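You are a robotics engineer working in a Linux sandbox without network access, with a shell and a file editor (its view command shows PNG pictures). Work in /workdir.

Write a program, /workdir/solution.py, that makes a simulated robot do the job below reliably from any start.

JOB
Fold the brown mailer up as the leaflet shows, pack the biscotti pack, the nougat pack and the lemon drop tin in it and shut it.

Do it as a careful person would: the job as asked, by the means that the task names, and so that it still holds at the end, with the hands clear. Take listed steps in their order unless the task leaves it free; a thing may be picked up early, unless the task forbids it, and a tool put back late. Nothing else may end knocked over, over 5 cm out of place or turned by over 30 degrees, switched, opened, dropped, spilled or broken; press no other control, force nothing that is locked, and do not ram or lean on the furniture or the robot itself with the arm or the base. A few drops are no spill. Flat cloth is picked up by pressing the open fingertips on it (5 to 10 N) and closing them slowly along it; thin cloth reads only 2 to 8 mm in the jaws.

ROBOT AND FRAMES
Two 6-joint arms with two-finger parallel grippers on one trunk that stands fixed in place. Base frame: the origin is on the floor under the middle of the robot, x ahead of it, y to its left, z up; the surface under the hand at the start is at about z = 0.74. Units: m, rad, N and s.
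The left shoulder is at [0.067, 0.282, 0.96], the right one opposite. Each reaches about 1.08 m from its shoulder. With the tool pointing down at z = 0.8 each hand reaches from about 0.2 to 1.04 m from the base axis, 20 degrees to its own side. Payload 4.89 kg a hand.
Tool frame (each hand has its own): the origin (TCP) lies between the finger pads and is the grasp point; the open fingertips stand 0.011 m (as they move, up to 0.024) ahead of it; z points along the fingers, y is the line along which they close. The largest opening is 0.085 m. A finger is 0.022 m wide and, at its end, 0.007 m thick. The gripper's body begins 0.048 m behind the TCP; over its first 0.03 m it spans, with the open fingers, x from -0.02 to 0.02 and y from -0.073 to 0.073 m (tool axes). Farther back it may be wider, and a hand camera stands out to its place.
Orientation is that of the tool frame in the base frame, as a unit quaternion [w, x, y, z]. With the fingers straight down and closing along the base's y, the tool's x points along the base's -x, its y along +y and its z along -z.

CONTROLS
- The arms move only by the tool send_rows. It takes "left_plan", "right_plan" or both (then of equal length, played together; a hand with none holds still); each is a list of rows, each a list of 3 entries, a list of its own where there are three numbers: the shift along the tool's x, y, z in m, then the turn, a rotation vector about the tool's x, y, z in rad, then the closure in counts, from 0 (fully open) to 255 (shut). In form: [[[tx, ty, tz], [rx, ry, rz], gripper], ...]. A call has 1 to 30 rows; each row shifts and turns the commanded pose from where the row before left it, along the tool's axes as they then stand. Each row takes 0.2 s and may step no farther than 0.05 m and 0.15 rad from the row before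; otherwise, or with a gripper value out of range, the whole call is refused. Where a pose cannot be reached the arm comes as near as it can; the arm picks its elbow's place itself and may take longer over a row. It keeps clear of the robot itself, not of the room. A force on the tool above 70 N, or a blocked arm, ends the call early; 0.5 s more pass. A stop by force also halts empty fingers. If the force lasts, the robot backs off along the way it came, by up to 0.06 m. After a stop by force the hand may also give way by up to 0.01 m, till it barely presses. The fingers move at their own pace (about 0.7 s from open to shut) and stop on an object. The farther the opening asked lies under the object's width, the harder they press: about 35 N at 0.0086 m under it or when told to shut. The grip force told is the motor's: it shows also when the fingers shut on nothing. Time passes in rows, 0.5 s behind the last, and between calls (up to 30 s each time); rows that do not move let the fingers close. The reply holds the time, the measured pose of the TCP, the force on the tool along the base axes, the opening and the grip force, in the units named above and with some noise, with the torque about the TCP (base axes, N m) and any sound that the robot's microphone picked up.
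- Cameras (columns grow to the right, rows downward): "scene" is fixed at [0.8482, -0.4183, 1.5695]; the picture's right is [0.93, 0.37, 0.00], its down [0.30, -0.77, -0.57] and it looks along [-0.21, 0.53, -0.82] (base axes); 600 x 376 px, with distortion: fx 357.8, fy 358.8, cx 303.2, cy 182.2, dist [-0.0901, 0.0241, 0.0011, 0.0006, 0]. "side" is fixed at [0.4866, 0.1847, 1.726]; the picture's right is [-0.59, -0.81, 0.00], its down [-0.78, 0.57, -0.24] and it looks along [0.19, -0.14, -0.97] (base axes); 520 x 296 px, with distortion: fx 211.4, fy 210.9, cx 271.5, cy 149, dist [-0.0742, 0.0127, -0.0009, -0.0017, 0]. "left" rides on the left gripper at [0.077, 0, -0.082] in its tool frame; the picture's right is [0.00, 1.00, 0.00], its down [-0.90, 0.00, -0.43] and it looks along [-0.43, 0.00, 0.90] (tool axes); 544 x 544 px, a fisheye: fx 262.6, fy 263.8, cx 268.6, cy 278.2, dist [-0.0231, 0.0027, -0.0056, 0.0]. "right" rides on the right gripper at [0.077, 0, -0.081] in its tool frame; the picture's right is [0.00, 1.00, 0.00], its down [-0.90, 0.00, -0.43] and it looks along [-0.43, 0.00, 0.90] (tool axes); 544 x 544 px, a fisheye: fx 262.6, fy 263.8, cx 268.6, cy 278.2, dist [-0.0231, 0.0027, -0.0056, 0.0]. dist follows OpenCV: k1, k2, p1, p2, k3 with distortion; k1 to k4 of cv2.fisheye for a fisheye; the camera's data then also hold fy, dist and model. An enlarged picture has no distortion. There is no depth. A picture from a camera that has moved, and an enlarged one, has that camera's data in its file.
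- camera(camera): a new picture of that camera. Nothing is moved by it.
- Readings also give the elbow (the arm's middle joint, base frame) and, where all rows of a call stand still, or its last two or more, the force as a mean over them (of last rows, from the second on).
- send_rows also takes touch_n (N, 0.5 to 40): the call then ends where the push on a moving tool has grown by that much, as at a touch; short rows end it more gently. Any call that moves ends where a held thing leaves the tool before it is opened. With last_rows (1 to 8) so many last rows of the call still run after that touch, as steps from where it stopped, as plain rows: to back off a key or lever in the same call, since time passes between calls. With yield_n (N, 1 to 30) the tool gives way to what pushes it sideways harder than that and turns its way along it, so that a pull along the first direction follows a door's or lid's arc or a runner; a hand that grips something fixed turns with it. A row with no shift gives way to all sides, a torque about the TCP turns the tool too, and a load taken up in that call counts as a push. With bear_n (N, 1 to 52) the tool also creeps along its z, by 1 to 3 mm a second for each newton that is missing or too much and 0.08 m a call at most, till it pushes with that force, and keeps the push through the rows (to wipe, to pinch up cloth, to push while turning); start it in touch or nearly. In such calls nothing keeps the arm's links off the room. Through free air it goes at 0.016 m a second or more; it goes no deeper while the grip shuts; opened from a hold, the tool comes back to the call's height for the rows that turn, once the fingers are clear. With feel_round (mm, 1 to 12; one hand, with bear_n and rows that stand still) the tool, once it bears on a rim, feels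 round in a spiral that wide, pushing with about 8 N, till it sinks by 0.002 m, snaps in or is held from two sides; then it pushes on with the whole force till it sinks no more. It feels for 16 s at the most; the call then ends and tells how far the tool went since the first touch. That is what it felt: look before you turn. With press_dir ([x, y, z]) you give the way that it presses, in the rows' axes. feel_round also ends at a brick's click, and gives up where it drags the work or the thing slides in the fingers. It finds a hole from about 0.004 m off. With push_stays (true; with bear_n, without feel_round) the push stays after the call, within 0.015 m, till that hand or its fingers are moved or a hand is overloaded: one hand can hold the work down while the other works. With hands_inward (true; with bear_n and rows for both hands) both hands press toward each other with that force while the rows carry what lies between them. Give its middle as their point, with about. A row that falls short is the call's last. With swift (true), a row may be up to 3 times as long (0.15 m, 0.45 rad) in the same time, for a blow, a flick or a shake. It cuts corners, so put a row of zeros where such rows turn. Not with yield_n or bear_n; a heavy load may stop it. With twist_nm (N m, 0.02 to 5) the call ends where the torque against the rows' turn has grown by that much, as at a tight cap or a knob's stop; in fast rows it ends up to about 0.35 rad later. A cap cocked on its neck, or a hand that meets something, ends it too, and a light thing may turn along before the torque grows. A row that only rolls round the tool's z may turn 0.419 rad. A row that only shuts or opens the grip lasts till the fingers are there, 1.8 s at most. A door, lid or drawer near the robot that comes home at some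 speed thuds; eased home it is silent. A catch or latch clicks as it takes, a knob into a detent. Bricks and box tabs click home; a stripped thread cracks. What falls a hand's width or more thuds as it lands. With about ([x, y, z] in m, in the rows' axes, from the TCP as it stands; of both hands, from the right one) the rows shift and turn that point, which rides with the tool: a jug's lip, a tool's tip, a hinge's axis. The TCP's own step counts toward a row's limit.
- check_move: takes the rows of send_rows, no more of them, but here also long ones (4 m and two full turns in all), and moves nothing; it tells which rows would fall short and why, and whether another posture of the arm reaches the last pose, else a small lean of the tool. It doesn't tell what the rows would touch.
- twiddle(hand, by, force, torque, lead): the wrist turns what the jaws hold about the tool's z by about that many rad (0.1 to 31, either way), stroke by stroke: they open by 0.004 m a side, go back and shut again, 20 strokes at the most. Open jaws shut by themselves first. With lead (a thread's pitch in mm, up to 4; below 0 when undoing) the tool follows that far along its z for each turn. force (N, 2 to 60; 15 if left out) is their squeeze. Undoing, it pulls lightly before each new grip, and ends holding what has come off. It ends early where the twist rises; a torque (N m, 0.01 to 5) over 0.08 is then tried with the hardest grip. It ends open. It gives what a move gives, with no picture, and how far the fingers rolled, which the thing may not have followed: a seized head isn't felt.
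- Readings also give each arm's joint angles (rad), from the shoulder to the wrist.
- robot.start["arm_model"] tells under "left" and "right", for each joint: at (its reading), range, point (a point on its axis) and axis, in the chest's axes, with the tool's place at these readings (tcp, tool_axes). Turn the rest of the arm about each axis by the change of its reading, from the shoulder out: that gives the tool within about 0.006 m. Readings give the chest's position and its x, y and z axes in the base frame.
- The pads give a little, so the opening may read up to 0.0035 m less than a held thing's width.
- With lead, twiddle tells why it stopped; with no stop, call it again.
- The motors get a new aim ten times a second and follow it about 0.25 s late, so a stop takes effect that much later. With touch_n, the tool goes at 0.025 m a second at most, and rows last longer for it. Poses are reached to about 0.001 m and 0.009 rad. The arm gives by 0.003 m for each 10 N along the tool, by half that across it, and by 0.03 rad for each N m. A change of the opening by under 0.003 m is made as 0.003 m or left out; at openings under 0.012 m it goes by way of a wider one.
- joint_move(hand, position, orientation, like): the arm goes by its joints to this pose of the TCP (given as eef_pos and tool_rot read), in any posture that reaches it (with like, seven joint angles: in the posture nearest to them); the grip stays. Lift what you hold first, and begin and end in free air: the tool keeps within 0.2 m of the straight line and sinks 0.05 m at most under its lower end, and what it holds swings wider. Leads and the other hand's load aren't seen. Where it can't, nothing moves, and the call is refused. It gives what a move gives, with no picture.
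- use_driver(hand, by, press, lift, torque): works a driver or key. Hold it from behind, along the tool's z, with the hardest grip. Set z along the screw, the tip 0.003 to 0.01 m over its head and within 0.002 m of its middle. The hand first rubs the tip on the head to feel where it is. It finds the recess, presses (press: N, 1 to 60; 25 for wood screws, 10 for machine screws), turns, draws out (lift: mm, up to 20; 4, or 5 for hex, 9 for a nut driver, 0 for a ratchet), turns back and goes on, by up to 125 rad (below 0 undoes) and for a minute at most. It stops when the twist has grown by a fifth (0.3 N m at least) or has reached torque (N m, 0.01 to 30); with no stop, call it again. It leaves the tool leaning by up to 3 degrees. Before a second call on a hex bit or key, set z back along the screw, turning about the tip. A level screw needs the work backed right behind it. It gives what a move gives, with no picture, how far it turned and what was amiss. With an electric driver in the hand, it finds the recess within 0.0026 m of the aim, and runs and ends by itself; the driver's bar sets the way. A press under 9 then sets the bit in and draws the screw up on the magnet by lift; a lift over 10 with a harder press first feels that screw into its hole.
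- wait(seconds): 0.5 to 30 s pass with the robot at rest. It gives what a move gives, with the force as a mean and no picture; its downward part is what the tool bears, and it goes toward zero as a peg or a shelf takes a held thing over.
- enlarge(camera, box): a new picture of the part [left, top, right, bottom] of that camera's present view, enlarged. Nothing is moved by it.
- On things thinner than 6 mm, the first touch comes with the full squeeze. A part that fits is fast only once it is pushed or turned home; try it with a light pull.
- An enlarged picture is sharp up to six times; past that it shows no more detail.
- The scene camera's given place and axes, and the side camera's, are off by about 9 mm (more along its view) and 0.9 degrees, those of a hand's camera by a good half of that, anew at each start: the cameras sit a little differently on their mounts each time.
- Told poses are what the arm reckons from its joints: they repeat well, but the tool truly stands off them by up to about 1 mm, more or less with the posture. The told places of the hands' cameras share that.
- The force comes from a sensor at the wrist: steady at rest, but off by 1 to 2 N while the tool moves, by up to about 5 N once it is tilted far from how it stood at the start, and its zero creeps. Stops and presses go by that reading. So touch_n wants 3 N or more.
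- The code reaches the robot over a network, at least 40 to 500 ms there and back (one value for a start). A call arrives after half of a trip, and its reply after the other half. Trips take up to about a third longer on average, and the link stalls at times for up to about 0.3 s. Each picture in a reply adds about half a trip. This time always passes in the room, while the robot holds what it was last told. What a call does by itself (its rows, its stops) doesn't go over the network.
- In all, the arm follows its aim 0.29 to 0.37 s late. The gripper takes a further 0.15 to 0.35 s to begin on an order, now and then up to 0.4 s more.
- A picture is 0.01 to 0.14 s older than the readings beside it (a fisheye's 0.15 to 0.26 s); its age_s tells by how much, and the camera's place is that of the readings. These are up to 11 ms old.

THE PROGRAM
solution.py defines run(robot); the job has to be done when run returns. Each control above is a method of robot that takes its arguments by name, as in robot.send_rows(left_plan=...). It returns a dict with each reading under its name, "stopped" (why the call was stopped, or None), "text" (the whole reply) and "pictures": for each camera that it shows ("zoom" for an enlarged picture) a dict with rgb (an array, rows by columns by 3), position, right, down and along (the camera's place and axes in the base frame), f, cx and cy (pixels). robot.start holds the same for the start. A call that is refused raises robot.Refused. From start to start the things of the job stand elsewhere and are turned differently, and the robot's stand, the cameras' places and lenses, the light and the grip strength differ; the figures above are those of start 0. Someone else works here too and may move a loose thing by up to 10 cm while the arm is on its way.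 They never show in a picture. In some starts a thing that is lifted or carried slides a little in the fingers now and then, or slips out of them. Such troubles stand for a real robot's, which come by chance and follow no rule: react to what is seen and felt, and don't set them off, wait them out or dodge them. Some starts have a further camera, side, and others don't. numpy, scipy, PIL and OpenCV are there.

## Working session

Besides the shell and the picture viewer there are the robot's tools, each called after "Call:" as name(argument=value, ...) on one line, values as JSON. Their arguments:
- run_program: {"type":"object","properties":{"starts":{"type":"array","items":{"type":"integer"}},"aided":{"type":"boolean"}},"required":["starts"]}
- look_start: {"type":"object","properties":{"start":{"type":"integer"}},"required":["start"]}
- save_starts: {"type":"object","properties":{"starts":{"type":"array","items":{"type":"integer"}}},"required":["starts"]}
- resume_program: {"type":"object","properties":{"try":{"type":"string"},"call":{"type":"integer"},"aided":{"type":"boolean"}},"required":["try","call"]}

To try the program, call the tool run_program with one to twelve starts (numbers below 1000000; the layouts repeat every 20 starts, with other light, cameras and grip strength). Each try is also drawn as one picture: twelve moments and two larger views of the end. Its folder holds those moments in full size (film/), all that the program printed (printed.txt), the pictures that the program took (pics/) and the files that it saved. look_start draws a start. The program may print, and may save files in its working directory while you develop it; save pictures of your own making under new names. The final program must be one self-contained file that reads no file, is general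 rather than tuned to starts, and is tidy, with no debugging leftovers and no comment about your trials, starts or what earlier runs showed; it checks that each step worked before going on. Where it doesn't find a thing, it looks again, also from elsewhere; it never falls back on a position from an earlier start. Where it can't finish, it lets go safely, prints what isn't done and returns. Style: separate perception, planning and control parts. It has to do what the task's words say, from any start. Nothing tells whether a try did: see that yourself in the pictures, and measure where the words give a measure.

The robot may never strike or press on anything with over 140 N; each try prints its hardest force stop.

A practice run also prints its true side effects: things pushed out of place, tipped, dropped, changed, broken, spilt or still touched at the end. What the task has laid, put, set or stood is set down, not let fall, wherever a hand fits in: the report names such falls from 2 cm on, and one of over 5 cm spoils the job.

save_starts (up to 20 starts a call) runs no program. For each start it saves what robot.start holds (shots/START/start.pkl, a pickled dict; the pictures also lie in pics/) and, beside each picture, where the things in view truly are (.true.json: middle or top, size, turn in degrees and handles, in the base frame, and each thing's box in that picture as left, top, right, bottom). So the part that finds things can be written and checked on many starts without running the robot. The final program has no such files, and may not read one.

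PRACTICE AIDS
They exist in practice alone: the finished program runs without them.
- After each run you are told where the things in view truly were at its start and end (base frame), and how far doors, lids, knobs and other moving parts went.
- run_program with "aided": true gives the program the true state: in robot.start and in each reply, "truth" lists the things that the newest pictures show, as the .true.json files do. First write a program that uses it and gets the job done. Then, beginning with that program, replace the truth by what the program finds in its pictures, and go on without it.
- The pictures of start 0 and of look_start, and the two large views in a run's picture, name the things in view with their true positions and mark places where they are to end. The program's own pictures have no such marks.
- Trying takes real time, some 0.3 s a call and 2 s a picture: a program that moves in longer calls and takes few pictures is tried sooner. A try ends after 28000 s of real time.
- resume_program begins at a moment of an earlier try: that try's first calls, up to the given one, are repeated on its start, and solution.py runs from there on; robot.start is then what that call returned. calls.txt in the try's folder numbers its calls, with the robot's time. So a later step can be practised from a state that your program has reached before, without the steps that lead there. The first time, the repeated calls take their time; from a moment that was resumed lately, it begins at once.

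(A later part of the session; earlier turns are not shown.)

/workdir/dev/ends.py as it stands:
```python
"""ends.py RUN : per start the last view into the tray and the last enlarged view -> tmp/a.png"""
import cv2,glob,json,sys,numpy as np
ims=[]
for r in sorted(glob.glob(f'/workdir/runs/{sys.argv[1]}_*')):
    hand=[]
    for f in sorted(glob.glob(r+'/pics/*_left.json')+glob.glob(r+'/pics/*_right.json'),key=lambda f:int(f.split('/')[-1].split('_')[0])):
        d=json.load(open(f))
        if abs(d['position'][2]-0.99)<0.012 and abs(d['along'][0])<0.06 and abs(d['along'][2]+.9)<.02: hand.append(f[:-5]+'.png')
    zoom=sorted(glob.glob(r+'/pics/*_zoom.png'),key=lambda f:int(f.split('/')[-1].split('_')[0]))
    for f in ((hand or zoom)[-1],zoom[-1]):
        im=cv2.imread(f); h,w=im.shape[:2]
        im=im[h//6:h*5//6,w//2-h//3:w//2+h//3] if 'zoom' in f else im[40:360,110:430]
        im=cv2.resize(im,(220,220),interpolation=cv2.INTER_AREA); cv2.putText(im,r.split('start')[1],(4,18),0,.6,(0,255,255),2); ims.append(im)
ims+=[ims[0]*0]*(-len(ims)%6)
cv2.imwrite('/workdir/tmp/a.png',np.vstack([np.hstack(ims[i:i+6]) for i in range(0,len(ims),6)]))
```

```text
truly, parts that move: brown mailer right front ear turns from 90 (shut) to 0 (open) degrees: -0 at the start, -7.9 to 148.3 on the way, 89.5 at the end; brown mailer right outer wall turns from 90 (shut) to 0 (open) degrees: -0 at the start, -0 to 90.4 on the way, 89.5 at the end; brown mailer right wall top turns from 90 (shut) to 0 (open) degrees: 0 at the start, 0 to 95 on the way, 93 at the end; brown mailer front wall turns from 90 (shut) to 0 (open) degrees: 0 at the start, 0 to 140.2 on the way, 89.2 at the end; brown mailer right inner wall turns from 90 (shut) to 0 (open) degrees: 0 at the start, 0 to 111.3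 on the way, 86.3 at the end; brown mailer right back ear turns from 90 (shut) to 0 (open) degrees: 0 at the start, -1 to 143 on the way, 89.5 at the end; brown mailer left lid wing turns from 90 (shut) to 0 (open) degrees: 0 at the start, 0 to 150.9 on the way, 89.3 at the end; brown mailer back wall turns from 90 (shut) to 0 (open) degrees: -0 at the start, -0 to 91.2 on the way, 91.1 at the end
The mailer is folded, packed and shut.

start 5011: the program ran to its end; ended at 865 s after 556 calls; force stops 0; side effects: none; picture: runs/082_start5011/film.png
truly, at the start (base frame, m): brown mailer middle [0.688, -0.001, 0.741], turned -109.0 degrees; biscotti pack middle [0.594, 0.445, 0.751], turned 137.0 degrees; brown mailer inside top [0.692, -0.002, 0.743], turned -109.0 degrees; nougat pack middle [0.833, 0.305, 0.749], turned 92.0 degrees; lemon drop tin middle [0.745, -0.272, 0.75], turned -124.0 degrees; brown mailer right inner wall middle [0.626, -0.182, 0.741], turned to 0.0 degrees (shut 90.0, open 0.0); brown mailer right wall top middle [0.636, -0.152, 0.741], turned to 0.0 degrees (shut 90.0, open 0.0); brown mailer right outer wall middle [0.647, -0.122, 0.741], turned to -0.0 degrees (shut 90.0, open 0.0); brown mailer right front ear middle [0.572, -0.087, 0.741], turned to -0.0 degrees (shut 90.0, open 0.0); brown mailer right back ear middle [0.727, -0.139, 0.741], turned to 0.0 degrees (shut 90.0, open 0.0); brown mailer left inner wall middle [0.749, 0.181, 0.741], turned to 0.0 degrees (shut 90.0, open 0.0); brown mailer right lid wing middle [0.809, -0.156, 0.741], turned to 0.0 degrees (shut 90.0, open 0.0); brown mailer front wall middle [0.609, 0.026, 0.741], turned to 0.0 degrees (shut 90.0, open 0.0); brown mailer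 left front ear middle [0.648, 0.138, 0.741], turned to -0.0 degrees (shut 90.0, open 0.0); brown mailer left wall top middle [0.739, 0.151, 0.741], turned to 0.0 degrees (shut 90.0, open 0.0); brown mailer back wall middle [0.767, -0.027, 0.741], turned to -0.0 degrees (shut 90.0, open 0.0)
truly, at the end (base frame, m): brown mailer middle [0.568, -0.004, 0.741], turned -88.0 degrees; biscotti pack middle [0.566, 0.021, 0.754], turned 92.0 degrees; brown mailer inside top [0.572, -0.004, 0.743], turned -88.0 degrees; nougat pack middle [0.565, 0.021, 0.774], turned 92.0 degrees; lemon drop tin middle [0.568, -0.061, 0.753], turned -118.0 degrees; brown mailer left wall top middle [0.564, 0.091, 0.799], turned to 93.3 degrees (shut 90.0, open 0.0); brown mailer right wall top middle [0.571, -0.099, 0.799], turned to 92.9 degrees (shut 90.0, open 0.0); brown mailer left outer wall middle [0.564, 0.095, 0.771], turned to 89.5 degrees (shut 90.0, open 0.0); brown mailer left front ear middle [0.534, 0.09, 0.769], turned to 89.5 degrees (shut 90.0, open 0.0); brown mailer right front ear middle [0.54, -0.1, 0.769], turned to 89.5 degrees (shut 90.0, open 0.0); brown mailer left lid wing middle [0.565, 0.083, 0.776], turned to 88.9 degrees (shut 90.0, open 0.0); brown mailer right outer wall middle [0.571, -0.102, 0.771], turned to 89.5 degrees (shut 90.0, open 0.0); brown mailer left inner wall middle [0.565, 0.087, 0.771], turned to 86.0 degrees (shut 90.0, open 0.0); brown mailer right lid wing middle [0.571, -0.091, 0.776], turned to 88.9 degrees (shut 90.0, open 0.0); brown mailer right inner wall middle [0.571, -0.095, 0.771], turned to 86.4 degrees (shut 90.0, open 0.0); brown mailer left back ear middle [0.594, 0.092, 0.769], turned to 89.5 degrees (shut 90.0, open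 0.0)
truly, parts that move: brown mailer right inner wall turns from 90 (shut) to 0 (open) degrees: 0 at the start, 0 to 110.3 on the way, 86.4 at the end; brown mailer right wall top turns from 90 (shut) to 0 (open) degrees: 0 at the start, 0 to 95 on the way, 92.9 at the end; brown mailer right outer wall turns from 90 (shut) to 0 (open) degrees: -0 at the start, -0 to 90.4 on the way, 89.5 at the end; brown mailer right front ear turns from 90 (shut) to 0 (open) degrees: -0 at the start, -8.1 to 148.4 on the way, 89.5 at the end; brown mailer right back ear turns from 90 (shut) to 0 (open) degrees: 0 at the start, -1.1 to 142.9 on the way, 89.5 at the end; brown mailer left inner wall turns from 90 (shut) to 0 (open) degrees: 0 at the start, -1.2 to 108.9 on the way, 86 at the end; brown mailer right lid wing turns from 90 (shut) to 0 (open) degrees: 0 at the start, 0 to 150.7 on the way, 88.9 at the end; brown mailer front wall turns from 90 (shut) to 0 (open) degrees: 0 at the start, 0 to 140.3 on the way, 89.2 at the end
The mailer is folded, packed and shut.
```

```bash
cd /workdir && python3 dev/ends.py 082
```

```text
(no output)
```

View /workdir/tmp/a.png

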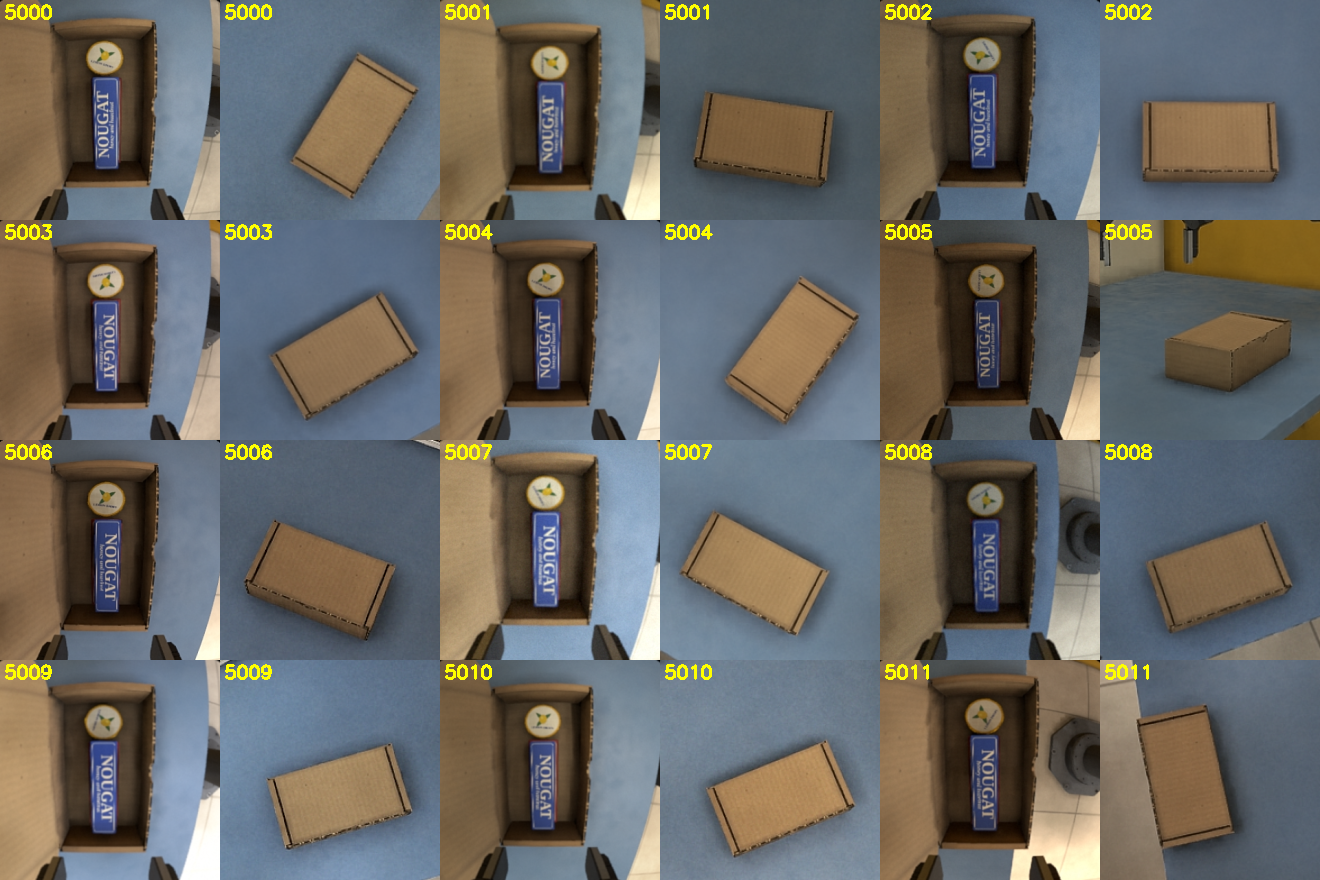

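Call:
run_program(starts=[70019,5012,5013,5014,5015,5016,5017,5018,5019,81235,90419,654328])

```text
start 70019: the program ran to its end; ended at 850 s after 571 calls; force stops 0; side effects: none; picture: runs/083_start70019/film.png
truly, at the start (base frame, m): brown mailer middle [0.616, -0.067, 0.741], turned -93.0 degrees; biscotti pack middle [0.58, 0.219, 0.751], turned -58.0 degrees; brown mailer inside top [0.62, -0.068, 0.743], turned -93.0 degrees; nougat pack middle [0.767, 0.113, 0.749], turned 177.0 degrees; lemon drop tin middle [0.811, -0.312, 0.75], turned 165.0 degrees; brown mailer right inner wall middle [0.606, -0.259, 0.741], turned to 0.0 degrees (shut 90.0, open 0.0); brown mailer right wall top middle [0.607, -0.227, 0.741], turned to 0.0 degrees (shut 90.0, open 0.0); brown mailer right front ear middle [0.528, -0.181, 0.741], turned to -0.0 degrees (shut 90.0, open 0.0); brown mailer right outer wall middle [0.609, -0.195, 0.741], turned to -0.0 degrees (shut 90.0, open 0.0); brown mailer left inner wall middle [0.627, 0.124, 0.741], turned to 0.0 degrees (shut 90.0, open 0.0); brown mailer left wall top middle [0.625, 0.092, 0.741], turned to 0.0 degrees (shut 90.0, open 0.0); brown mailer right back ear middle [0.691, -0.19, 0.741], turned to 0.0 degrees (shut 90.0, open 0.0); brown mailer left outer wall middle [0.623, 0.06, 0.741], turned to -0.0 degrees (shut 90.0, open 0.0); brown mailer front wall middle [0.533, -0.063, 0.741], turned to 0.0 degrees (shut 90.0, open 0.0); brown mailer left back ear middle [0.704, 0.047, 0.741], turned to 0.0 degrees (shut 90.0, open 0.0); brown mailer left lid wing middle [0.787, 0.032, 0.741], turned to 0.0 degrees (shut 90.0, open 0.0)
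truly, at the end (base frame, m): brown mailer middle [0.559, -0.002, 0.741], turned -87.0 degrees; biscotti pack middle [0.556, 0.022, 0.754], turned -87.0 degrees; brown mailer inside top [0.563, -0.002, 0.743], turned -87.0 degrees; nougat pack middle [0.556, 0.023, 0.774], turned 94.0 degrees; lemon drop tin middle [0.562, -0.06, 0.753], turned -143.0 degrees; brown mailer left wall top middle [0.554, 0.093, 0.799], turned to 93.2 degrees (shut 90.0, open 0.0); brown mailer right wall top middle [0.565, -0.097, 0.799], turned to 92.5 degrees (shut 90.0, open 0.0); brown mailer right front ear middle [0.534, -0.099, 0.769], turned to 89.5 degrees (shut 90.0, open 0.0); brown mailer left outer wall middle [0.553, 0.096, 0.771], turned to 89.5 degrees (shut 90.0, open 0.0); brown mailer right outer wall middle [0.565, -0.1, 0.771], turned to 89.5 degrees (shut 90.0, open 0.0); brown mailer left front ear middle [0.523, 0.091, 0.769], turned to 89.5 degrees (shut 90.0, open 0.0); brown mailer left lid wing middle [0.555, 0.085, 0.776], turned to 89.4 degrees (shut 90.0, open 0.0); brown mailer right lid wing middle [0.565, -0.089, 0.776], turned to 89.9 degrees (shut 90.0, open 0.0); brown mailer left inner wall middle [0.554, 0.089, 0.771], turned to 86.0 degrees (shut 90.0, open 0.0); brown mailer right inner wall middle [0.565, -0.093, 0.771], turned to 86.8 degrees (shut 90.0, open 0.0); brown mailer left back ear middle [0.583, 0.095, 0.769], turned to 89.5 degrees (shut 90.0, open 0.0)
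truly, parts that move: brown mailer right inner wall turns from 90 (shut) to 0 (open) degrees: 0 at the start, 0 to 110.8 on the way, 86.8 at the end; brown mailer right wall top turns from 90 (shut) to 0 (open) degrees: 0 at the start, -0.2 to 95 on the way, 92.5 at the end; brown mailer right front ear turns from 90 (shut) to 0 (open) degrees: -0 at the start, -8.9 to 152.3 on the way, 89.5 at the end; brown mailer right outer wall turns from 90 (shut) to 0 (open) degrees: -0 at the start, -0 to 90.4 on the way, 89.5 at the end; brown mailer left inner wall turns from 90 (shut) to 0 (open) degrees: 0 at the start, -1.1 to 108.1 on the way, 86 at the end; brown mailer left wall top turns from 90 (shut) to 0 (open) degrees: 0 at the start, -1.6 to 98.2 on the way, 93.2 at the end; brown mailer right back ear turns from 90 (shut) to 0 (open) degrees: 0 at the start, -1 to 144.6 on the way, 89.5 at the end; brown mailer left outer wall turns from 90 (shut) to 0 (open) degrees: -0 at the start, -5.4 to 90.4 on the way, 89.5 at the end
While trying to pack the lemon drop tin: the lemon drop tin slipped from the right hand.
The mailer is folded, packed and shut.

start 5012: the program ran to its end; ended at 772 s after 523 calls; force stops 0; side effects: none; picture: runs/083_start5012/film.png
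truly, at the start (base frame, m): brown mailer middle [0.589, 0.145, 0.741], turned -87.0 degrees; biscotti pack middle [0.762, 0.471, 0.751], turned -133.0 degrees; brown mailer inside top [0.593, 0.145, 0.743], turned -87.0 degrees; nougat pack middle [0.606, 0.496, 0.749], turned -27.0 degrees; lemon drop tin middle [0.714, -0.056, 0.75], turned 91.0 degrees; brown mailer right inner wall middle [0.599, -0.046, 0.741], turned to 0.0 degrees (shut 90.0, open 0.0); brown mailer right wall top middle [0.597, -0.015, 0.741], turned to 0.0 degrees (shut 90.0, open 0.0); brown mailer right outer wall middle [0.596, 0.018, 0.741], turned to -0.0 degrees (shut 90.0, open 0.0); brown mailer right front ear middle [0.514, 0.023, 0.741], turned to -0.0 degrees (shut 90.0, open 0.0); brown mailer right back ear middle [0.677, 0.031, 0.741], turned to 0.0 degrees (shut 90.0, open 0.0); brown mailer front wall middle [0.507, 0.141, 0.741], turned to -0.0 degrees (shut 90.0, open 0.0); brown mailer right lid wing middle [0.76, 0.045, 0.741], turned to 0.0 degrees (shut 90.0, open 0.0); brown mailer back wall middle [0.673, 0.149, 0.741], turned to -0.0 degrees (shut 90.0, open 0.0); brown mailer lid middle [0.754, 0.153, 0.741], turned to -0.0 degrees (shut 90.0, open 0.0); brown mailer left inner wall middle [0.58, 0.336, 0.741], turned to 0.0 degrees (shut 90.0, open 0.0); brown mailer left wall top middle [0.582, 0.305, 0.741], turned to 0.0 degrees (shut 90.0, open 0.0)
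truly, at the end (base frame, m): brown mailer middle [0.567, -0.003, 0.741], turned -89.0 degrees; biscotti pack middle [0.565, 0.023, 0.754], turned -89.0 degrees; brown mailer inside top [0.571, -0.003, 0.743], turned -89.0 degrees; nougat pack middle [0.565, 0.021, 0.774], turned -89.0 degrees; lemon drop tin middle [0.567, -0.061, 0.753], turned 91.0 degrees; brown mailer left wall top middle [0.566, 0.092, 0.799], turned to 93.0 degrees (shut 90.0, open 0.0); brown mailer right wall top middle [0.569, -0.098, 0.799], turned to 92.9 degrees (shut 90.0, open 0.0); brown mailer left outer wall middle [0.566, 0.096, 0.771], turned to 89.5 degrees (shut 90.0, open 0.0); brown mailer right front ear middle [0.538, -0.098, 0.769], turned to 89.5 degrees (shut 90.0, open 0.0); brown mailer left front ear middle [0.535, 0.092, 0.769], turned to 89.5 degrees (shut 90.0, open 0.0); brown mailer right outer wall middle [0.569, -0.101, 0.771], turned to 89.5 degrees (shut 90.0, open 0.0); brown mailer left lid wing middle [0.567, 0.084, 0.776], turned to 89.3 degrees (shut 90.0, open 0.0); brown mailer right lid wing middle [0.569, -0.09, 0.776], turned to 88.9 degrees (shut 90.0, open 0.0); brown mailer left inner wall middle [0.566, 0.089, 0.771], turned to 86.3 degrees (shut 90.0, open 0.0); brown mailer right inner wall middle [0.569, -0.094, 0.771], turned to 86.4 degrees (shut 90.0, open 0.0); brown mailer left back ear middle [0.596, 0.093, 0.769], turned to 89.5 degrees (shut 90.0, open 0.0)
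truly, parts that move: brown mailer right inner wall turns from 90 (shut) to 0 (open) degrees: 0 at the start, 0 to 104.7 on the way, 86.4 at the end; brown mailer right wall top turns from 90 (shut) to 0 (open) degrees: 0 at the start, 0 to 95 on the way, 92.9 at the end; brown mailer right outer wall turns from 90 (shut) to 0 (open) degrees: -0 at the start, -0 to 90.4 on the way, 89.5 at the end; brown mailer right front ear turns from 90 (shut) to 0 (open) degrees: -0 at the start, -7.9 to 148.8 on the way, 89.5 at the end; brown mailer right back ear turns from 90 (shut) to 0 (open) degrees: 0 at the start, -1.3 to 144.3 on the way, 89.5 at the end; brown mailer front wall turns from 90 (shut) to 0 (open) degrees: -0 at the start, -0 to 140.2 on the way, 89.3 at the end; brown mailer right lid wing turns from 90 (shut) to 0 (open) degrees: 0 at the start, 0 to 150.7 on the way, 88.9 at the end; brown mailer back wall turns from 90 (shut) to 0 (open) degrees: -0 at the start, -0 to 91.2 on the way, 91.1 at the end
The mailer is folded, packed and shut.

start 5013: the program ran to its end; ended at 1184 s after 628 calls; force stops 0; side effects: none; picture: runs/083_start5013/film.png
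truly, at the start (base frame, m): brown mailer middle [0.665, 0.106, 0.741], turned -78.0 degrees; biscotti pack middle [0.563, 0.378, 0.751], turned 152.0 degrees; brown mailer inside top [0.669, 0.106, 0.743], turned -78.0 degrees; nougat pack middle [0.751, 0.323, 0.749], turned -141.0 degrees; lemon drop tin middle [0.615, -0.166, 0.75], turned 94.0 degrees; brown mailer left inner wall middle [0.626, 0.293, 0.741], turned to 0.0 degrees (shut 90.0, open 0.0); brown mailer left wall top middle [0.632, 0.262, 0.741], turned to 0.0 degrees (shut 90.0, open 0.0); brown mailer left front ear middle [0.561, 0.205, 0.741], turned to -0.0 degrees (shut 90.0, open 0.0); brown mailer right inner wall middle [0.704, -0.082, 0.741], turned to 0.0 degrees (shut 90.0, open 0.0); brown mailer right wall top middle [0.698, -0.051, 0.741], turned to 0.0 degrees (shut 90.0, open 0.0); brown mailer right front ear middle [0.609, -0.027, 0.741], turned to -0.0 degrees (shut 90.0, open 0.0); brown mailer left outer wall middle [0.639, 0.23, 0.741], turned to -0.0 degrees (shut 90.0, open 0.0); brown mailer right outer wall middle [0.691, -0.019, 0.741], turned to -0.0 degrees (shut 90.0, open 0.0); brown mailer right back ear middle [0.769, 0.006, 0.741], turned to 0.0 degrees (shut 90.0, open 0.0); brown mailer left back ear middle [0.721, 0.238, 0.741], turned to 0.0 degrees (shut 90.0, open 0.0); brown mailer front wall middle [0.584, 0.089, 0.741], turned to 0.0 degrees (shut 90.0, open 0.0)
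truly, at the end (base frame, m): brown mailer middle [0.569, 0.002, 0.741], turned -88.0 degrees; biscotti pack middle [0.567, 0.027, 0.754], turned 93.0 degrees; brown mailer inside top [0.573, 0.002, 0.743], turned -88.0 degrees; nougat pack middle [0.567, 0.026, 0.774], turned 93.0 degrees; lemon drop tin middle [0.57, -0.056, 0.753], turned 98.0 degrees; brown mailer left wall top middle [0.565, 0.097, 0.799], turned to 93.4 degrees (shut 90.0, open 0.0); brown mailer right wall top middle [0.572, -0.093, 0.799], turned to 92.8 degrees (shut 90.0, open 0.0); brown mailer right front ear middle [0.542, -0.094, 0.769], turned to 89.5 degrees (shut 90.0, open 0.0); brown mailer left outer wall middle [0.565, 0.1, 0.771], turned to 89.5 degrees (shut 90.0, open 0.0); brown mailer right outer wall middle [0.573, -0.097, 0.771], turned to 89.5 degrees (shut 90.0, open 0.0); brown mailer left front ear middle [0.534, 0.096, 0.769], turned to 89.5 degrees (shut 90.0, open 0.0); brown mailer left lid wing middle [0.566, 0.089, 0.776], turned to 90.3 degrees (shut 90.0, open 0.0); brown mailer right lid wing middle [0.573, -0.085, 0.776], turned to 88.9 degrees (shut 90.0, open 0.0); brown mailer left inner wall middle [0.565, 0.093, 0.771], turned to 85.9 degrees (shut 90.0, open 0.0); brown mailer right inner wall middle [0.572, -0.089, 0.771], turned to 86.5 degrees (shut 90.0, open 0.0); brown mailer left back ear middle [0.594, 0.098, 0.769], turned to 89.5 degrees (shut 90.0, open 0.0)
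truly, parts that move: brown mailer left inner wall turns from 90 (shut) to 0 (open) degrees: 0 at the start, -1.3 to 106.7 on the way, 85.9 at the end; brown mailer left wall top turns from 90 (shut) to 0 (open) degrees: 0 at the start, -1.8 to 98.2 on the way, 93.4 at the end; brown mailer left front ear turns from 90 (shut) to 0 (open) degrees: -0 at the start, -7.1 to 145.1 on the way, 89.5 at the end; brown mailer right inner wall turns from 90 (shut) to 0 (open) degrees: 0 at the start, 0 to 110.5 on the way, 86.5 at the end; brown mailer right wall top turns from 90 (shut) to 0 (open) degrees: 0 at the start, 0 to 94.9 on the way, 92.8 at the end; brown mailer right front ear turns from 90 (shut) to 0 (open) degrees: -0 at the start, -7.1 to 149.7 on the way, 89.5 at the end; brown mailer left outer wall turns from 90 (shut) to 0 (open) degrees: -0 at the start, -7 to 90.4 on the way, 89.5 at the end; brown mailer right outer wall turns from 90 (shut) to 0 (open) degrees: -0 at the start, -0 to 90.4 on the way, 89.5 at the end
While trying to bring the blank to the workplace: the biscotti pack slipped from the left hand.
While trying to bring the blank to the workplace: the nougat pack slipped from the left hand.
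The mailer is folded, packed and shut.

start 5014: the program ran to its end; ended at 785 s after 530 calls; force stops 0; side effects: none; picture: runs/083_start5014/film.png
truly, at the start (base frame, m): brown mailer middle [0.603, -0.061, 0.741], turned -94.0 degrees; biscotti pack middle [0.499, 0.212, 0.751], turned -28.0 degrees; brown mailer inside top [0.607, -0.061, 0.743], turned -94.0 degrees; nougat pack middle [0.679, 0.192, 0.749], turned -55.0 degrees; lemon drop tin middle [0.482, -0.339, 0.75], turned 53.0 degrees; brown mailer right front ear middle [0.513, -0.174, 0.741], turned to -0.0 degrees (shut 90.0, open 0.0); brown mailer right wall top middle [0.592, -0.221, 0.741], turned to 0.0 degrees (shut 90.0, open 0.0); brown mailer right inner wall middle [0.59, -0.252, 0.741], turned to 0.0 degrees (shut 90.0, open 0.0); brown mailer right outer wall middle [0.594, -0.188, 0.741], turned to -0.0 degrees (shut 90.0, open 0.0); brown mailer left inner wall middle [0.617, 0.13, 0.741], turned to 0.0 degrees (shut 90.0, open 0.0); brown mailer right back ear middle [0.676, -0.185, 0.741], turned to 0.0 degrees (shut 90.0, open 0.0); brown mailer front wall middle [0.521, -0.055, 0.741], turned to 0.0 degrees (shut 90.0, open 0.0); brown mailer left wall top middle [0.614, 0.098, 0.741], turned to 0.0 degrees (shut 90.0, open 0.0); brown mailer left outer wall middle [0.612, 0.066, 0.741], turned to -0.0 degrees (shut 90.0, open 0.0); brown mailer left front ear middle [0.53, 0.063, 0.741], turned to -0.0 degrees (shut 90.0, open 0.0); brown mailer left back ear middle [0.693, 0.052, 0.741], turned to 0.0 degrees (shut 90.0, open 0.0)
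truly, at the end (base frame, m): brown mailer middle [0.56, -0.002, 0.741], turned -88.0 degrees; biscotti pack middle [0.557, 0.023, 0.754], turned -89.0 degrees; brown mailer inside top [0.564, -0.002, 0.743], turned -88.0 degrees; nougat pack middle [0.557, 0.023, 0.774], turned -88.0 degrees; lemon drop tin middle [0.561, -0.06, 0.753], turned 102.0 degrees; brown mailer right wall top middle [0.563, -0.097, 0.799], turned to 92.8 degrees (shut 90.0, open 0.0); brown mailer left wall top middle [0.557, 0.093, 0.799], turned to 93.3 degrees (shut 90.0, open 0.0); brown mailer right front ear middle [0.532, -0.098, 0.769], turned to 89.5 degrees (shut 90.0, open 0.0); brown mailer right outer wall middle [0.563, -0.1, 0.771], turned to 89.5 degrees (shut 90.0, open 0.0); brown mailer left outer wall middle [0.557, 0.097, 0.771], turned to 89.5 degrees (shut 90.0, open 0.0); brown mailer left front ear middle [0.526, 0.092, 0.769], turned to 89.5 degrees (shut 90.0, open 0.0); brown mailer right lid wing middle [0.563, -0.089, 0.776], turned to 88.9 degrees (shut 90.0, open 0.0); brown mailer left lid wing middle [0.558, 0.085, 0.776], turned to 88.9 degrees (shut 90.0, open 0.0); brown mailer right inner wall middle [0.562, -0.093, 0.771], turned to 86.5 degrees (shut 90.0, open 0.0); brown mailer left inner wall middle [0.557, 0.089, 0.771], turned to 86.0 degrees (shut 90.0, open 0.0); brown mailer left back ear middle [0.587, 0.094, 0.769], turned to 89.5 degrees (shut 90.0, open 0.0)
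truly, parts that move: brown mailer right front ear turns from 90 (shut) to 0 (open) degrees: -0 at the start, -8.6 to 148.5 on the way, 89.5 at the end; brown mailer right wall top turns from 90 (shut) to 0 (open) degrees: 0 at the start, 0 to 95 on the way, 92.8 at the end; brown mailer right inner wall turns from 90 (shut) to 0 (open) degrees: 0 at the start, 0 to 102.4 on the way, 86.5 at the end; brown mailer right outer wall turns from 90 (shut) to 0 (open) degrees: -0 at the start, -0 to 90.4 on the way, 89.5 at the end; brown mailer left inner wall turns from 90 (shut) to 0 (open) degrees: 0 at the start, -1.4 to 99.8 on the way, 86 at the end; brown mailer right back ear turns from 90 (shut) to 0 (open) degrees: 0 at the start, -0.8 to 144.6 on the way, 89.5 at the end; brown mailer front wall turns from 90 (shut) to 0 (open) degrees: 0 at the start, 0 to 140.5 on the way, 89.3 at the end; brown mailer left wall top turns from 90 (shut) to 0 (open) degrees: 0 at the start, -1.9 to 98.2 on the way, 93.3 at the end
The mailer is folded, packed and shut.

start 5015: the program ran to its end; ended at 791 s after 540 calls; force stops 0; side effects: none; picture: runs/083_start5015/film.png
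truly, at the start (base frame, m): brown mailer middle [0.473, -0.095, 0.741], turned -105.0 degrees; biscotti pack middle [0.702, 0.121, 0.751], turned -148.0 degrees; brown mailer inside top [0.477, -0.096, 0.743], turned -105.0 degrees; nougat pack middle [0.598, 0.169, 0.749], turned -84.0 degrees; lemon drop tin middle [0.701, -0.291, 0.75], turned 170.0 degrees; brown mailer right back ear middle [0.521, -0.231, 0.741], turned to 0.0 degrees (shut 90.0, open 0.0); brown mailer right outer wall middle [0.44, -0.218, 0.741], turned to -0.0 degrees (shut 90.0, open 0.0); brown mailer right wall top middle [0.431, -0.249, 0.741], turned to 0.0 degrees (shut 90.0, open 0.0); brown mailer right lid wing middle [0.604, -0.243, 0.741], turned to 0.0 degrees (shut 90.0, open 0.0); brown mailer right inner wall middle [0.423, -0.28, 0.741], turned to 0.0 degrees (shut 90.0, open 0.0); brown mailer left inner wall middle [0.523, 0.09, 0.741], turned to 0.0 degrees (shut 90.0, open 0.0); brown mailer back wall middle [0.553, -0.117, 0.741], turned to -0.0 degrees (shut 90.0, open 0.0); brown mailer left wall top middle [0.515, 0.059, 0.741], turned to 0.0 degrees (shut 90.0, open 0.0); brown mailer right front ear middle [0.363, -0.188, 0.741], turned to -0.0 degrees (shut 90.0, open 0.0); brown mailer lid middle [0.632, -0.138, 0.741], turned to -0.0 degrees (shut 90.0, open 0.0); brown mailer left outer wall middle [0.506, 0.028, 0.741], turned to -0.0 degrees (shut 90.0, open 0.0)
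truly, at the end (base frame, m): brown mailer middle [0.512, -0.001, 0.741], turned -87.0 degrees; biscotti pack middle [0.51, 0.024, 0.754], turned 93.0 degrees; brown mailer inside top [0.516, -0.001, 0.743], turned -87.0 degrees; nougat pack middle [0.509, 0.024, 0.774], turned -87.0 degrees; lemon drop tin middle [0.515, -0.059, 0.753], turned -143.0 degrees; brown mailer left wall top middle [0.507, 0.094, 0.799], turned to 93.3 degrees (shut 90.0, open 0.0); brown mailer right wall top middle [0.518, -0.096, 0.799], turned to 92.9 degrees (shut 90.0, open 0.0); brown mailer right front ear middle [0.487, -0.098, 0.769], turned to 89.5 degrees (shut 90.0, open 0.0); brown mailer left outer wall middle [0.506, 0.098, 0.771], turned to 89.5 degrees (shut 90.0, open 0.0); brown mailer right outer wall middle [0.518, -0.099, 0.771], turned to 89.5 degrees (shut 90.0, open 0.0); brown mailer left front ear middle [0.476, 0.092, 0.769], turned to 89.5 degrees (shut 90.0, open 0.0); brown mailer left lid wing middle [0.508, 0.086, 0.776], turned to 89.4 degrees (shut 90.0, open 0.0); brown mailer right lid wing middle [0.518, -0.088, 0.776], turned to 88.9 degrees (shut 90.0, open 0.0); brown mailer left inner wall middle [0.507, 0.09, 0.771], turned to 86.0 degrees (shut 90.0, open 0.0); brown mailer right inner wall middle [0.518, -0.092, 0.771], turned to 86.4 degrees (shut 90.0, open 0.0); brown mailer left back ear middle [0.536, 0.096, 0.769], turned to 89.5 degrees (shut 90.0, open 0.0)
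truly, parts that move: brown mailer right back ear turns from 90 (shut) to 0 (open) degrees: 0 at the start, -1 to 143.1 on the way, 89.5 at the end; brown mailer right outer wall turns from 90 (shut) to 0 (open) degrees: -0 at the start, -0 to 90.4 on the way, 89.5 at the end; brown mailer right wall top turns from 90 (shut) to 0 (open) degrees: 0 at the start, 0 to 95 on the way, 92.9 at the end; brown mailer right lid wing turns from 90 (shut) to 0 (open) degrees: 0 at the start, 0 to 150.3 on the way, 88.9 at the end; brown mailer right inner wall turns from 90 (shut) to 0 (open) degrees: 0 at the start, 0 to 103.9 on the way, 86.4 at the end; brown mailer left inner wall turns from 90 (shut) to 0 (open) degrees: 0 at the start, -0.9 to 107.8 on the way, 86 at the end; brown mailer back wall turns from 90 (shut) to 0 (open) degrees: -0 at the start, -0 to 91.1 on the way, 91.1 at the end; brown mailer left wall top turns from 90 (shut) to 0 (open) degrees: 0 at the start, -1.4 to 98.2 on the way, 93.3 at the end
The mailer is folded, packed and shut.

start 5016: the program ran to its end; ended at 972 s after 594 calls; force stops 0; side effects: none; picture: runs/083_start5016/film.png
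truly, at the start (base frame, m): brown mailer middle [0.716, -0.027, 0.741], turned -110.0 degrees; biscotti pack middle [0.734, 0.272, 0.751], turned 59.0 degrees; brown mailer inside top [0.719, -0.028, 0.743], turned -110.0 degrees; nougat pack middle [0.903, 0.101, 0.749], turned 70.0 degrees; lemon drop tin middle [0.715, -0.319, 0.75], turned 74.0 degrees; brown mailer right inner wall middle [0.649, -0.207, 0.741], turned to 0.0 degrees (shut 90.0, open 0.0); brown mailer right wall top middle [0.66, -0.177, 0.741], turned to 0.0 degrees (shut 90.0, open 0.0); brown mailer right outer wall middle [0.671, -0.147, 0.741], turned to -0.0 degrees (shut 90.0, open 0.0); brown mailer right front ear middle [0.598, -0.11, 0.741], turned to -0.0 degrees (shut 90.0, open 0.0); brown mailer right back ear middle [0.751, -0.167, 0.741], turned to 0.0 degrees (shut 90.0, open 0.0); brown mailer left front ear middle [0.68, 0.113, 0.741], turned to -0.0 degrees (shut 90.0, open 0.0); brown mailer right lid wing middle [0.832, -0.186, 0.741], turned to 0.0 degrees (shut 90.0, open 0.0); brown mailer front wall middle [0.638, 0.002, 0.741], turned to 0.0 degrees (shut 90.0, open 0.0); brown mailer back wall middle [0.793, -0.056, 0.741], turned to -0.0 degrees (shut 90.0, open 0.0); brown mailer left inner wall middle [0.782, 0.153, 0.741], turned to 0.0 degrees (shut 90.0, open 0.0); brown mailer left wall top middle [0.771, 0.123, 0.741], turned to 0.0 degrees (shut 90.0, open 0.0)
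truly, at the end (base frame, m): brown mailer middle [0.572, -0.003, 0.741], turned -87.0 degrees; biscotti pack middle [0.569, 0.02, 0.754], turned 93.0 degrees; brown mailer inside top [0.576, -0.003, 0.743], turned -87.0 degrees; nougat pack middle [0.568, 0.021, 0.774], turned 93.0 degrees; lemon drop tin middle [0.574, -0.063, 0.753], turned 81.0 degrees; brown mailer left wall top middle [0.567, 0.092, 0.799], turned to 93.3 degrees (shut 90.0, open 0.0); brown mailer right wall top middle [0.578, -0.098, 0.799], turned to 92.9 degrees (shut 90.0, open 0.0); brown mailer right front ear middle [0.547, -0.1, 0.769], turned to 89.5 degrees (shut 90.0, open 0.0); brown mailer left outer wall middle [0.567, 0.095, 0.771], turned to 89.5 degrees (shut 90.0, open 0.0); brown mailer right outer wall middle [0.578, -0.101, 0.771], turned to 89.5 degrees (shut 90.0, open 0.0); brown mailer left front ear middle [0.536, 0.09, 0.769], turned to 89.5 degrees (shut 90.0, open 0.0); brown mailer left lid wing middle [0.568, 0.084, 0.776], turned to 88.9 degrees (shut 90.0, open 0.0); brown mailer right lid wing middle [0.578, -0.09, 0.776], turned to 88.9 degrees (shut 90.0, open 0.0); brown mailer left inner wall middle [0.567, 0.088, 0.771], turned to 86.0 degrees (shut 90.0, open 0.0); brown mailer right inner wall middle [0.577, -0.094, 0.771], turned to 86.4 degrees (shut 90.0, open 0.0); brown mailer left back ear middle [0.597, 0.094, 0.769], turned to 89.5 degrees (shut 90.0, open 0.0)
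truly, parts that move: brown mailer right inner wall turns from 90 (shut) to 0 (open) degrees: 0 at the start, 0 to 102.9 on the way, 86.4 at the end; brown mailer right wall top turns from 90 (shut) to 0 (open) degrees: 0 at the start, 0 to 95 on the way, 92.9 at the end; brown mailer right outer wall turns from 90 (shut) to 0 (open) degrees: -0 at the start, -0 to 90.4 on the way, 89.5 at the end; brown mailer right front ear turns from 90 (shut) to 0 (open) degrees: -0 at the start, -7.9 to 150.3 on the way, 89.5 at the end; brown mailer right back ear turns from 90 (shut) to 0 (open) degrees: 0 at the start, -1 to 143.1 on the way, 89.5 at the end; brown mailer left front ear turns from 90 (shut) to 0 (open) degrees: -0 at the start, -7.9 to 148.8 on the way, 89.5 at the end; brown mailer right lid wing turns from 90 (shut) to 0 (open) degrees: 0 at the start, 0 to 150.8 on the way, 88.9 at the end; brown mailer front wall turns from 90 (shut) to 0 (open) degrees: 0 at the start, 0 to 140.2 on the way, 89.3 at the end
While trying to fold the back wall up: the front wall slipped from the right hand.
The mailer is folded, packed and shut.

start 5017: the program ran to its end; ended at 878 s after 544 calls; force stops 0; side effects: none; picture: runs/083_start5017/film.png
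truly, at the start (base frame, m): brown mailer middle [0.564, 0.042, 0.741], turned -82.0 degrees; biscotti pack middle [0.675, 0.276, 0.751], turned 78.0 degrees; brown mailer inside top [0.568, 0.042, 0.743], turned -82.0 degrees; nougat pack middle [0.77, 0.226, 0.749], turned -71.0 degrees; lemon drop tin middle [0.57, -0.272, 0.75], turned -41.0 degrees; brown mailer left inner wall middle [0.538, 0.232, 0.741], turned to 0.0 degrees (shut 90.0, open 0.0); brown mailer left wall top middle [0.542, 0.2, 0.741], turned to 0.0 degrees (shut 90.0, open 0.0); brown mailer left outer wall middle [0.547, 0.168, 0.741], turned to -0.0 degrees (shut 90.0, open 0.0); brown mailer right inner wall middle [0.59, -0.148, 0.741], turned to 0.0 degrees (shut 90.0, open 0.0); brown mailer left back ear middle [0.629, 0.17, 0.741], turned to 0.0 degrees (shut 90.0, open 0.0); brown mailer left front ear middle [0.467, 0.148, 0.741], turned to -0.0 degrees (shut 90.0, open 0.0); brown mailer right wall top middle [0.586, -0.117, 0.741], turned to 0.0 degrees (shut 90.0, open 0.0); brown mailer right front ear middle [0.499, -0.087, 0.741], turned to -0.0 degrees (shut 90.0, open 0.0); brown mailer right outer wall middle [0.581, -0.085, 0.741], turned to -0.0 degrees (shut 90.0, open 0.0); brown mailer left lid wing middle [0.713, 0.171, 0.741], turned to 0.0 degrees (shut 90.0, open 0.0); brown mailer right back ear middle [0.661, -0.065, 0.741], turned to 0.0 degrees (shut 90.0, open 0.0)
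truly, at the end (base frame, m): brown mailer middle [0.566, 0.0, 0.741], turned -87.0 degrees; biscotti pack middle [0.564, 0.024, 0.754], turned 93.0 degrees; brown mailer inside top [0.57, 0.0, 0.743], turned -87.0 degrees; nougat pack middle [0.563, 0.024, 0.774], turned -87.0 degrees; lemon drop tin middle [0.568, -0.058, 0.753], turned -37.0 degrees; brown mailer left wall top middle [0.561, 0.095, 0.799], turned to 93.3 degrees (shut 90.0, open 0.0); brown mailer right wall top middle [0.571, -0.095, 0.799], turned to 92.8 degrees (shut 90.0, open 0.0); brown mailer right front ear middle [0.54, -0.096, 0.769], turned to 89.5 degrees (shut 90.0, open 0.0); brown mailer left outer wall middle [0.561, 0.098, 0.771], turned to 89.5 degrees (shut 90.0, open 0.0); brown mailer right outer wall middle [0.571, -0.098, 0.771], turned to 89.5 degrees (shut 90.0, open 0.0); brown mailer left front ear middle [0.531, 0.094, 0.769], turned to 89.5 degrees (shut 90.0, open 0.0); brown mailer left lid wing middle [0.563, 0.087, 0.776], turned to 88.9 degrees (shut 90.0, open 0.0); brown mailer right lid wing middle [0.571, -0.087, 0.776], turned to 89.5 degrees (shut 90.0, open 0.0); brown mailer left inner wall middle [0.562, 0.091, 0.771], turned to 86.0 degrees (shut 90.0, open 0.0); brown mailer right inner wall middle [0.57, -0.091, 0.771], turned to 86.5 degrees (shut 90.0, open 0.0); brown mailer left back ear middle [0.591, 0.097, 0.769], turned to 89.5 degrees (shut 90.0, open 0.0)
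truly, parts that move: brown mailer left inner wall turns from 90 (shut) to 0 (open) degrees: 0 at the start, -1 to 108.2 on the way, 86 at the end; brown mailer left wall top turns from 90 (shut) to 0 (open) degrees: 0 at the start, -1.5 to 98.2 on the way, 93.3 at the end; brown mailer left outer wall turns from 90 (shut) to 0 (open) degrees: -0 at the start, -5.6 to 90.4 on the way, 89.5 at the end; brown mailer right inner wall turns from 90 (shut) to 0 (open) degrees: 0 at the start, 0 to 110.7 on the way, 86.5 at the end; brown mailer left back ear turns from 90 (shut) to 0 (open) degrees: 0 at the start, -0.6 to 146.8 on the way, 89.5 at the end; brown mailer left front ear turns from 90 (shut) to 0 (open) degrees: -0 at the start, -7 to 148.4 on the way, 89.5 at the end; brown mailer right wall top turns from 90 (shut) to 0 (open) degrees: 0 at the start, 0 to 95 on the way, 92.8 at the end; brown mailer right front ear turns from 90 (shut) to 0 (open) degrees: -0 at the start, -7 to 150.3 on the way, 89.5 at the end
The mailer is folded, packed and shut.

start 5018: the program ran to its end; ended at 1029 s after 541 calls; force stops 0; side effects: none; picture: runs/083_start5018/film.png
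truly, at the start (base frame, m): brown mailer middle [0.635, -0.072, 0.741], turned -94.0 degrees; biscotti pack middle [0.548, 0.277, 0.751], turned -170.0 degrees; brown mailer inside top [0.639, -0.072, 0.743], turned -94.0 degrees; nougat pack middle [0.763, 0.211, 0.749], turned 21.0 degrees; lemon drop tin middle [0.506, -0.341, 0.75], turned -153.0 degrees; brown mailer right back ear middle [0.708, -0.196, 0.741], turned to 0.0 degrees (shut 90.0, open 0.0); brown mailer right wall top middle [0.624, -0.231, 0.741], turned to 0.0 degrees (shut 90.0, open 0.0); brown mailer right inner wall middle [0.622, -0.263, 0.741], turned to 0.0 degrees (shut 90.0, open 0.0); brown mailer right outer wall middle [0.626, -0.199, 0.741], turned to -0.0 degrees (shut 90.0, open 0.0); brown mailer right lid wing middle [0.792, -0.191, 0.741], turned to 0.0 degrees (shut 90.0, open 0.0); brown mailer back wall middle [0.718, -0.078, 0.741], turned to -0.0 degrees (shut 90.0, open 0.0); brown mailer right front ear middle [0.545, -0.185, 0.741], turned to -0.0 degrees (shut 90.0, open 0.0); brown mailer lid middle [0.799, -0.083, 0.741], turned to -0.0 degrees (shut 90.0, open 0.0); brown mailer tuck flap middle [0.876, -0.088, 0.741], turned to -0.0 degrees (shut 90.0, open 0.0); brown mailer front wall middle [0.552, -0.066, 0.741], turned to 0.0 degrees (shut 90.0, open 0.0); brown mailer left inner wall middle [0.648, 0.119, 0.741], turned to 0.0 degrees (shut 90.0, open 0.0)
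truly, at the end (base frame, m): brown mailer middle [0.573, -0.004, 0.741], turned -88.0 degrees; biscotti pack middle [0.571, 0.021, 0.754], turned 92.0 degrees; brown mailer inside top [0.577, -0.003, 0.743], turned -88.0 degrees; nougat pack middle [0.569, 0.021, 0.774], turned -88.0 degrees; lemon drop tin middle [0.573, -0.06, 0.753], turned -105.0 degrees; brown mailer left wall top middle [0.569, 0.092, 0.799], turned to 93.3 degrees (shut 90.0, open 0.0); brown mailer right wall top middle [0.576, -0.099, 0.799], turned to 92.4 degrees (shut 90.0, open 0.0); brown mailer left outer wall middle [0.569, 0.095, 0.771], turned to 89.5 degrees (shut 90.0, open 0.0); brown mailer right front ear middle [0.545, -0.1, 0.769], turned to 89.5 degrees (shut 90.0, open 0.0); brown mailer left front ear middle [0.539, 0.09, 0.769], turned to 89.5 degrees (shut 90.0, open 0.0); brown mailer right outer wall middle [0.576, -0.102, 0.771], turned to 89.5 degrees (shut 90.0, open 0.0); brown mailer left lid wing middle [0.57, 0.084, 0.776], turned to 89.2 degrees (shut 90.0, open 0.0); brown mailer left inner wall middle [0.569, 0.088, 0.771], turned to 86.0 degrees (shut 90.0, open 0.0); brown mailer right lid wing middle [0.576, -0.091, 0.776], turned to 89.3 degrees (shut 90.0, open 0.0); brown mailer right inner wall middle [0.576, -0.095, 0.771], turned to 86.9 degrees (shut 90.0, open 0.0); brown mailer left back ear middle [0.599, 0.092, 0.769], turned to 89.5 degrees (shut 90.0, open 0.0)
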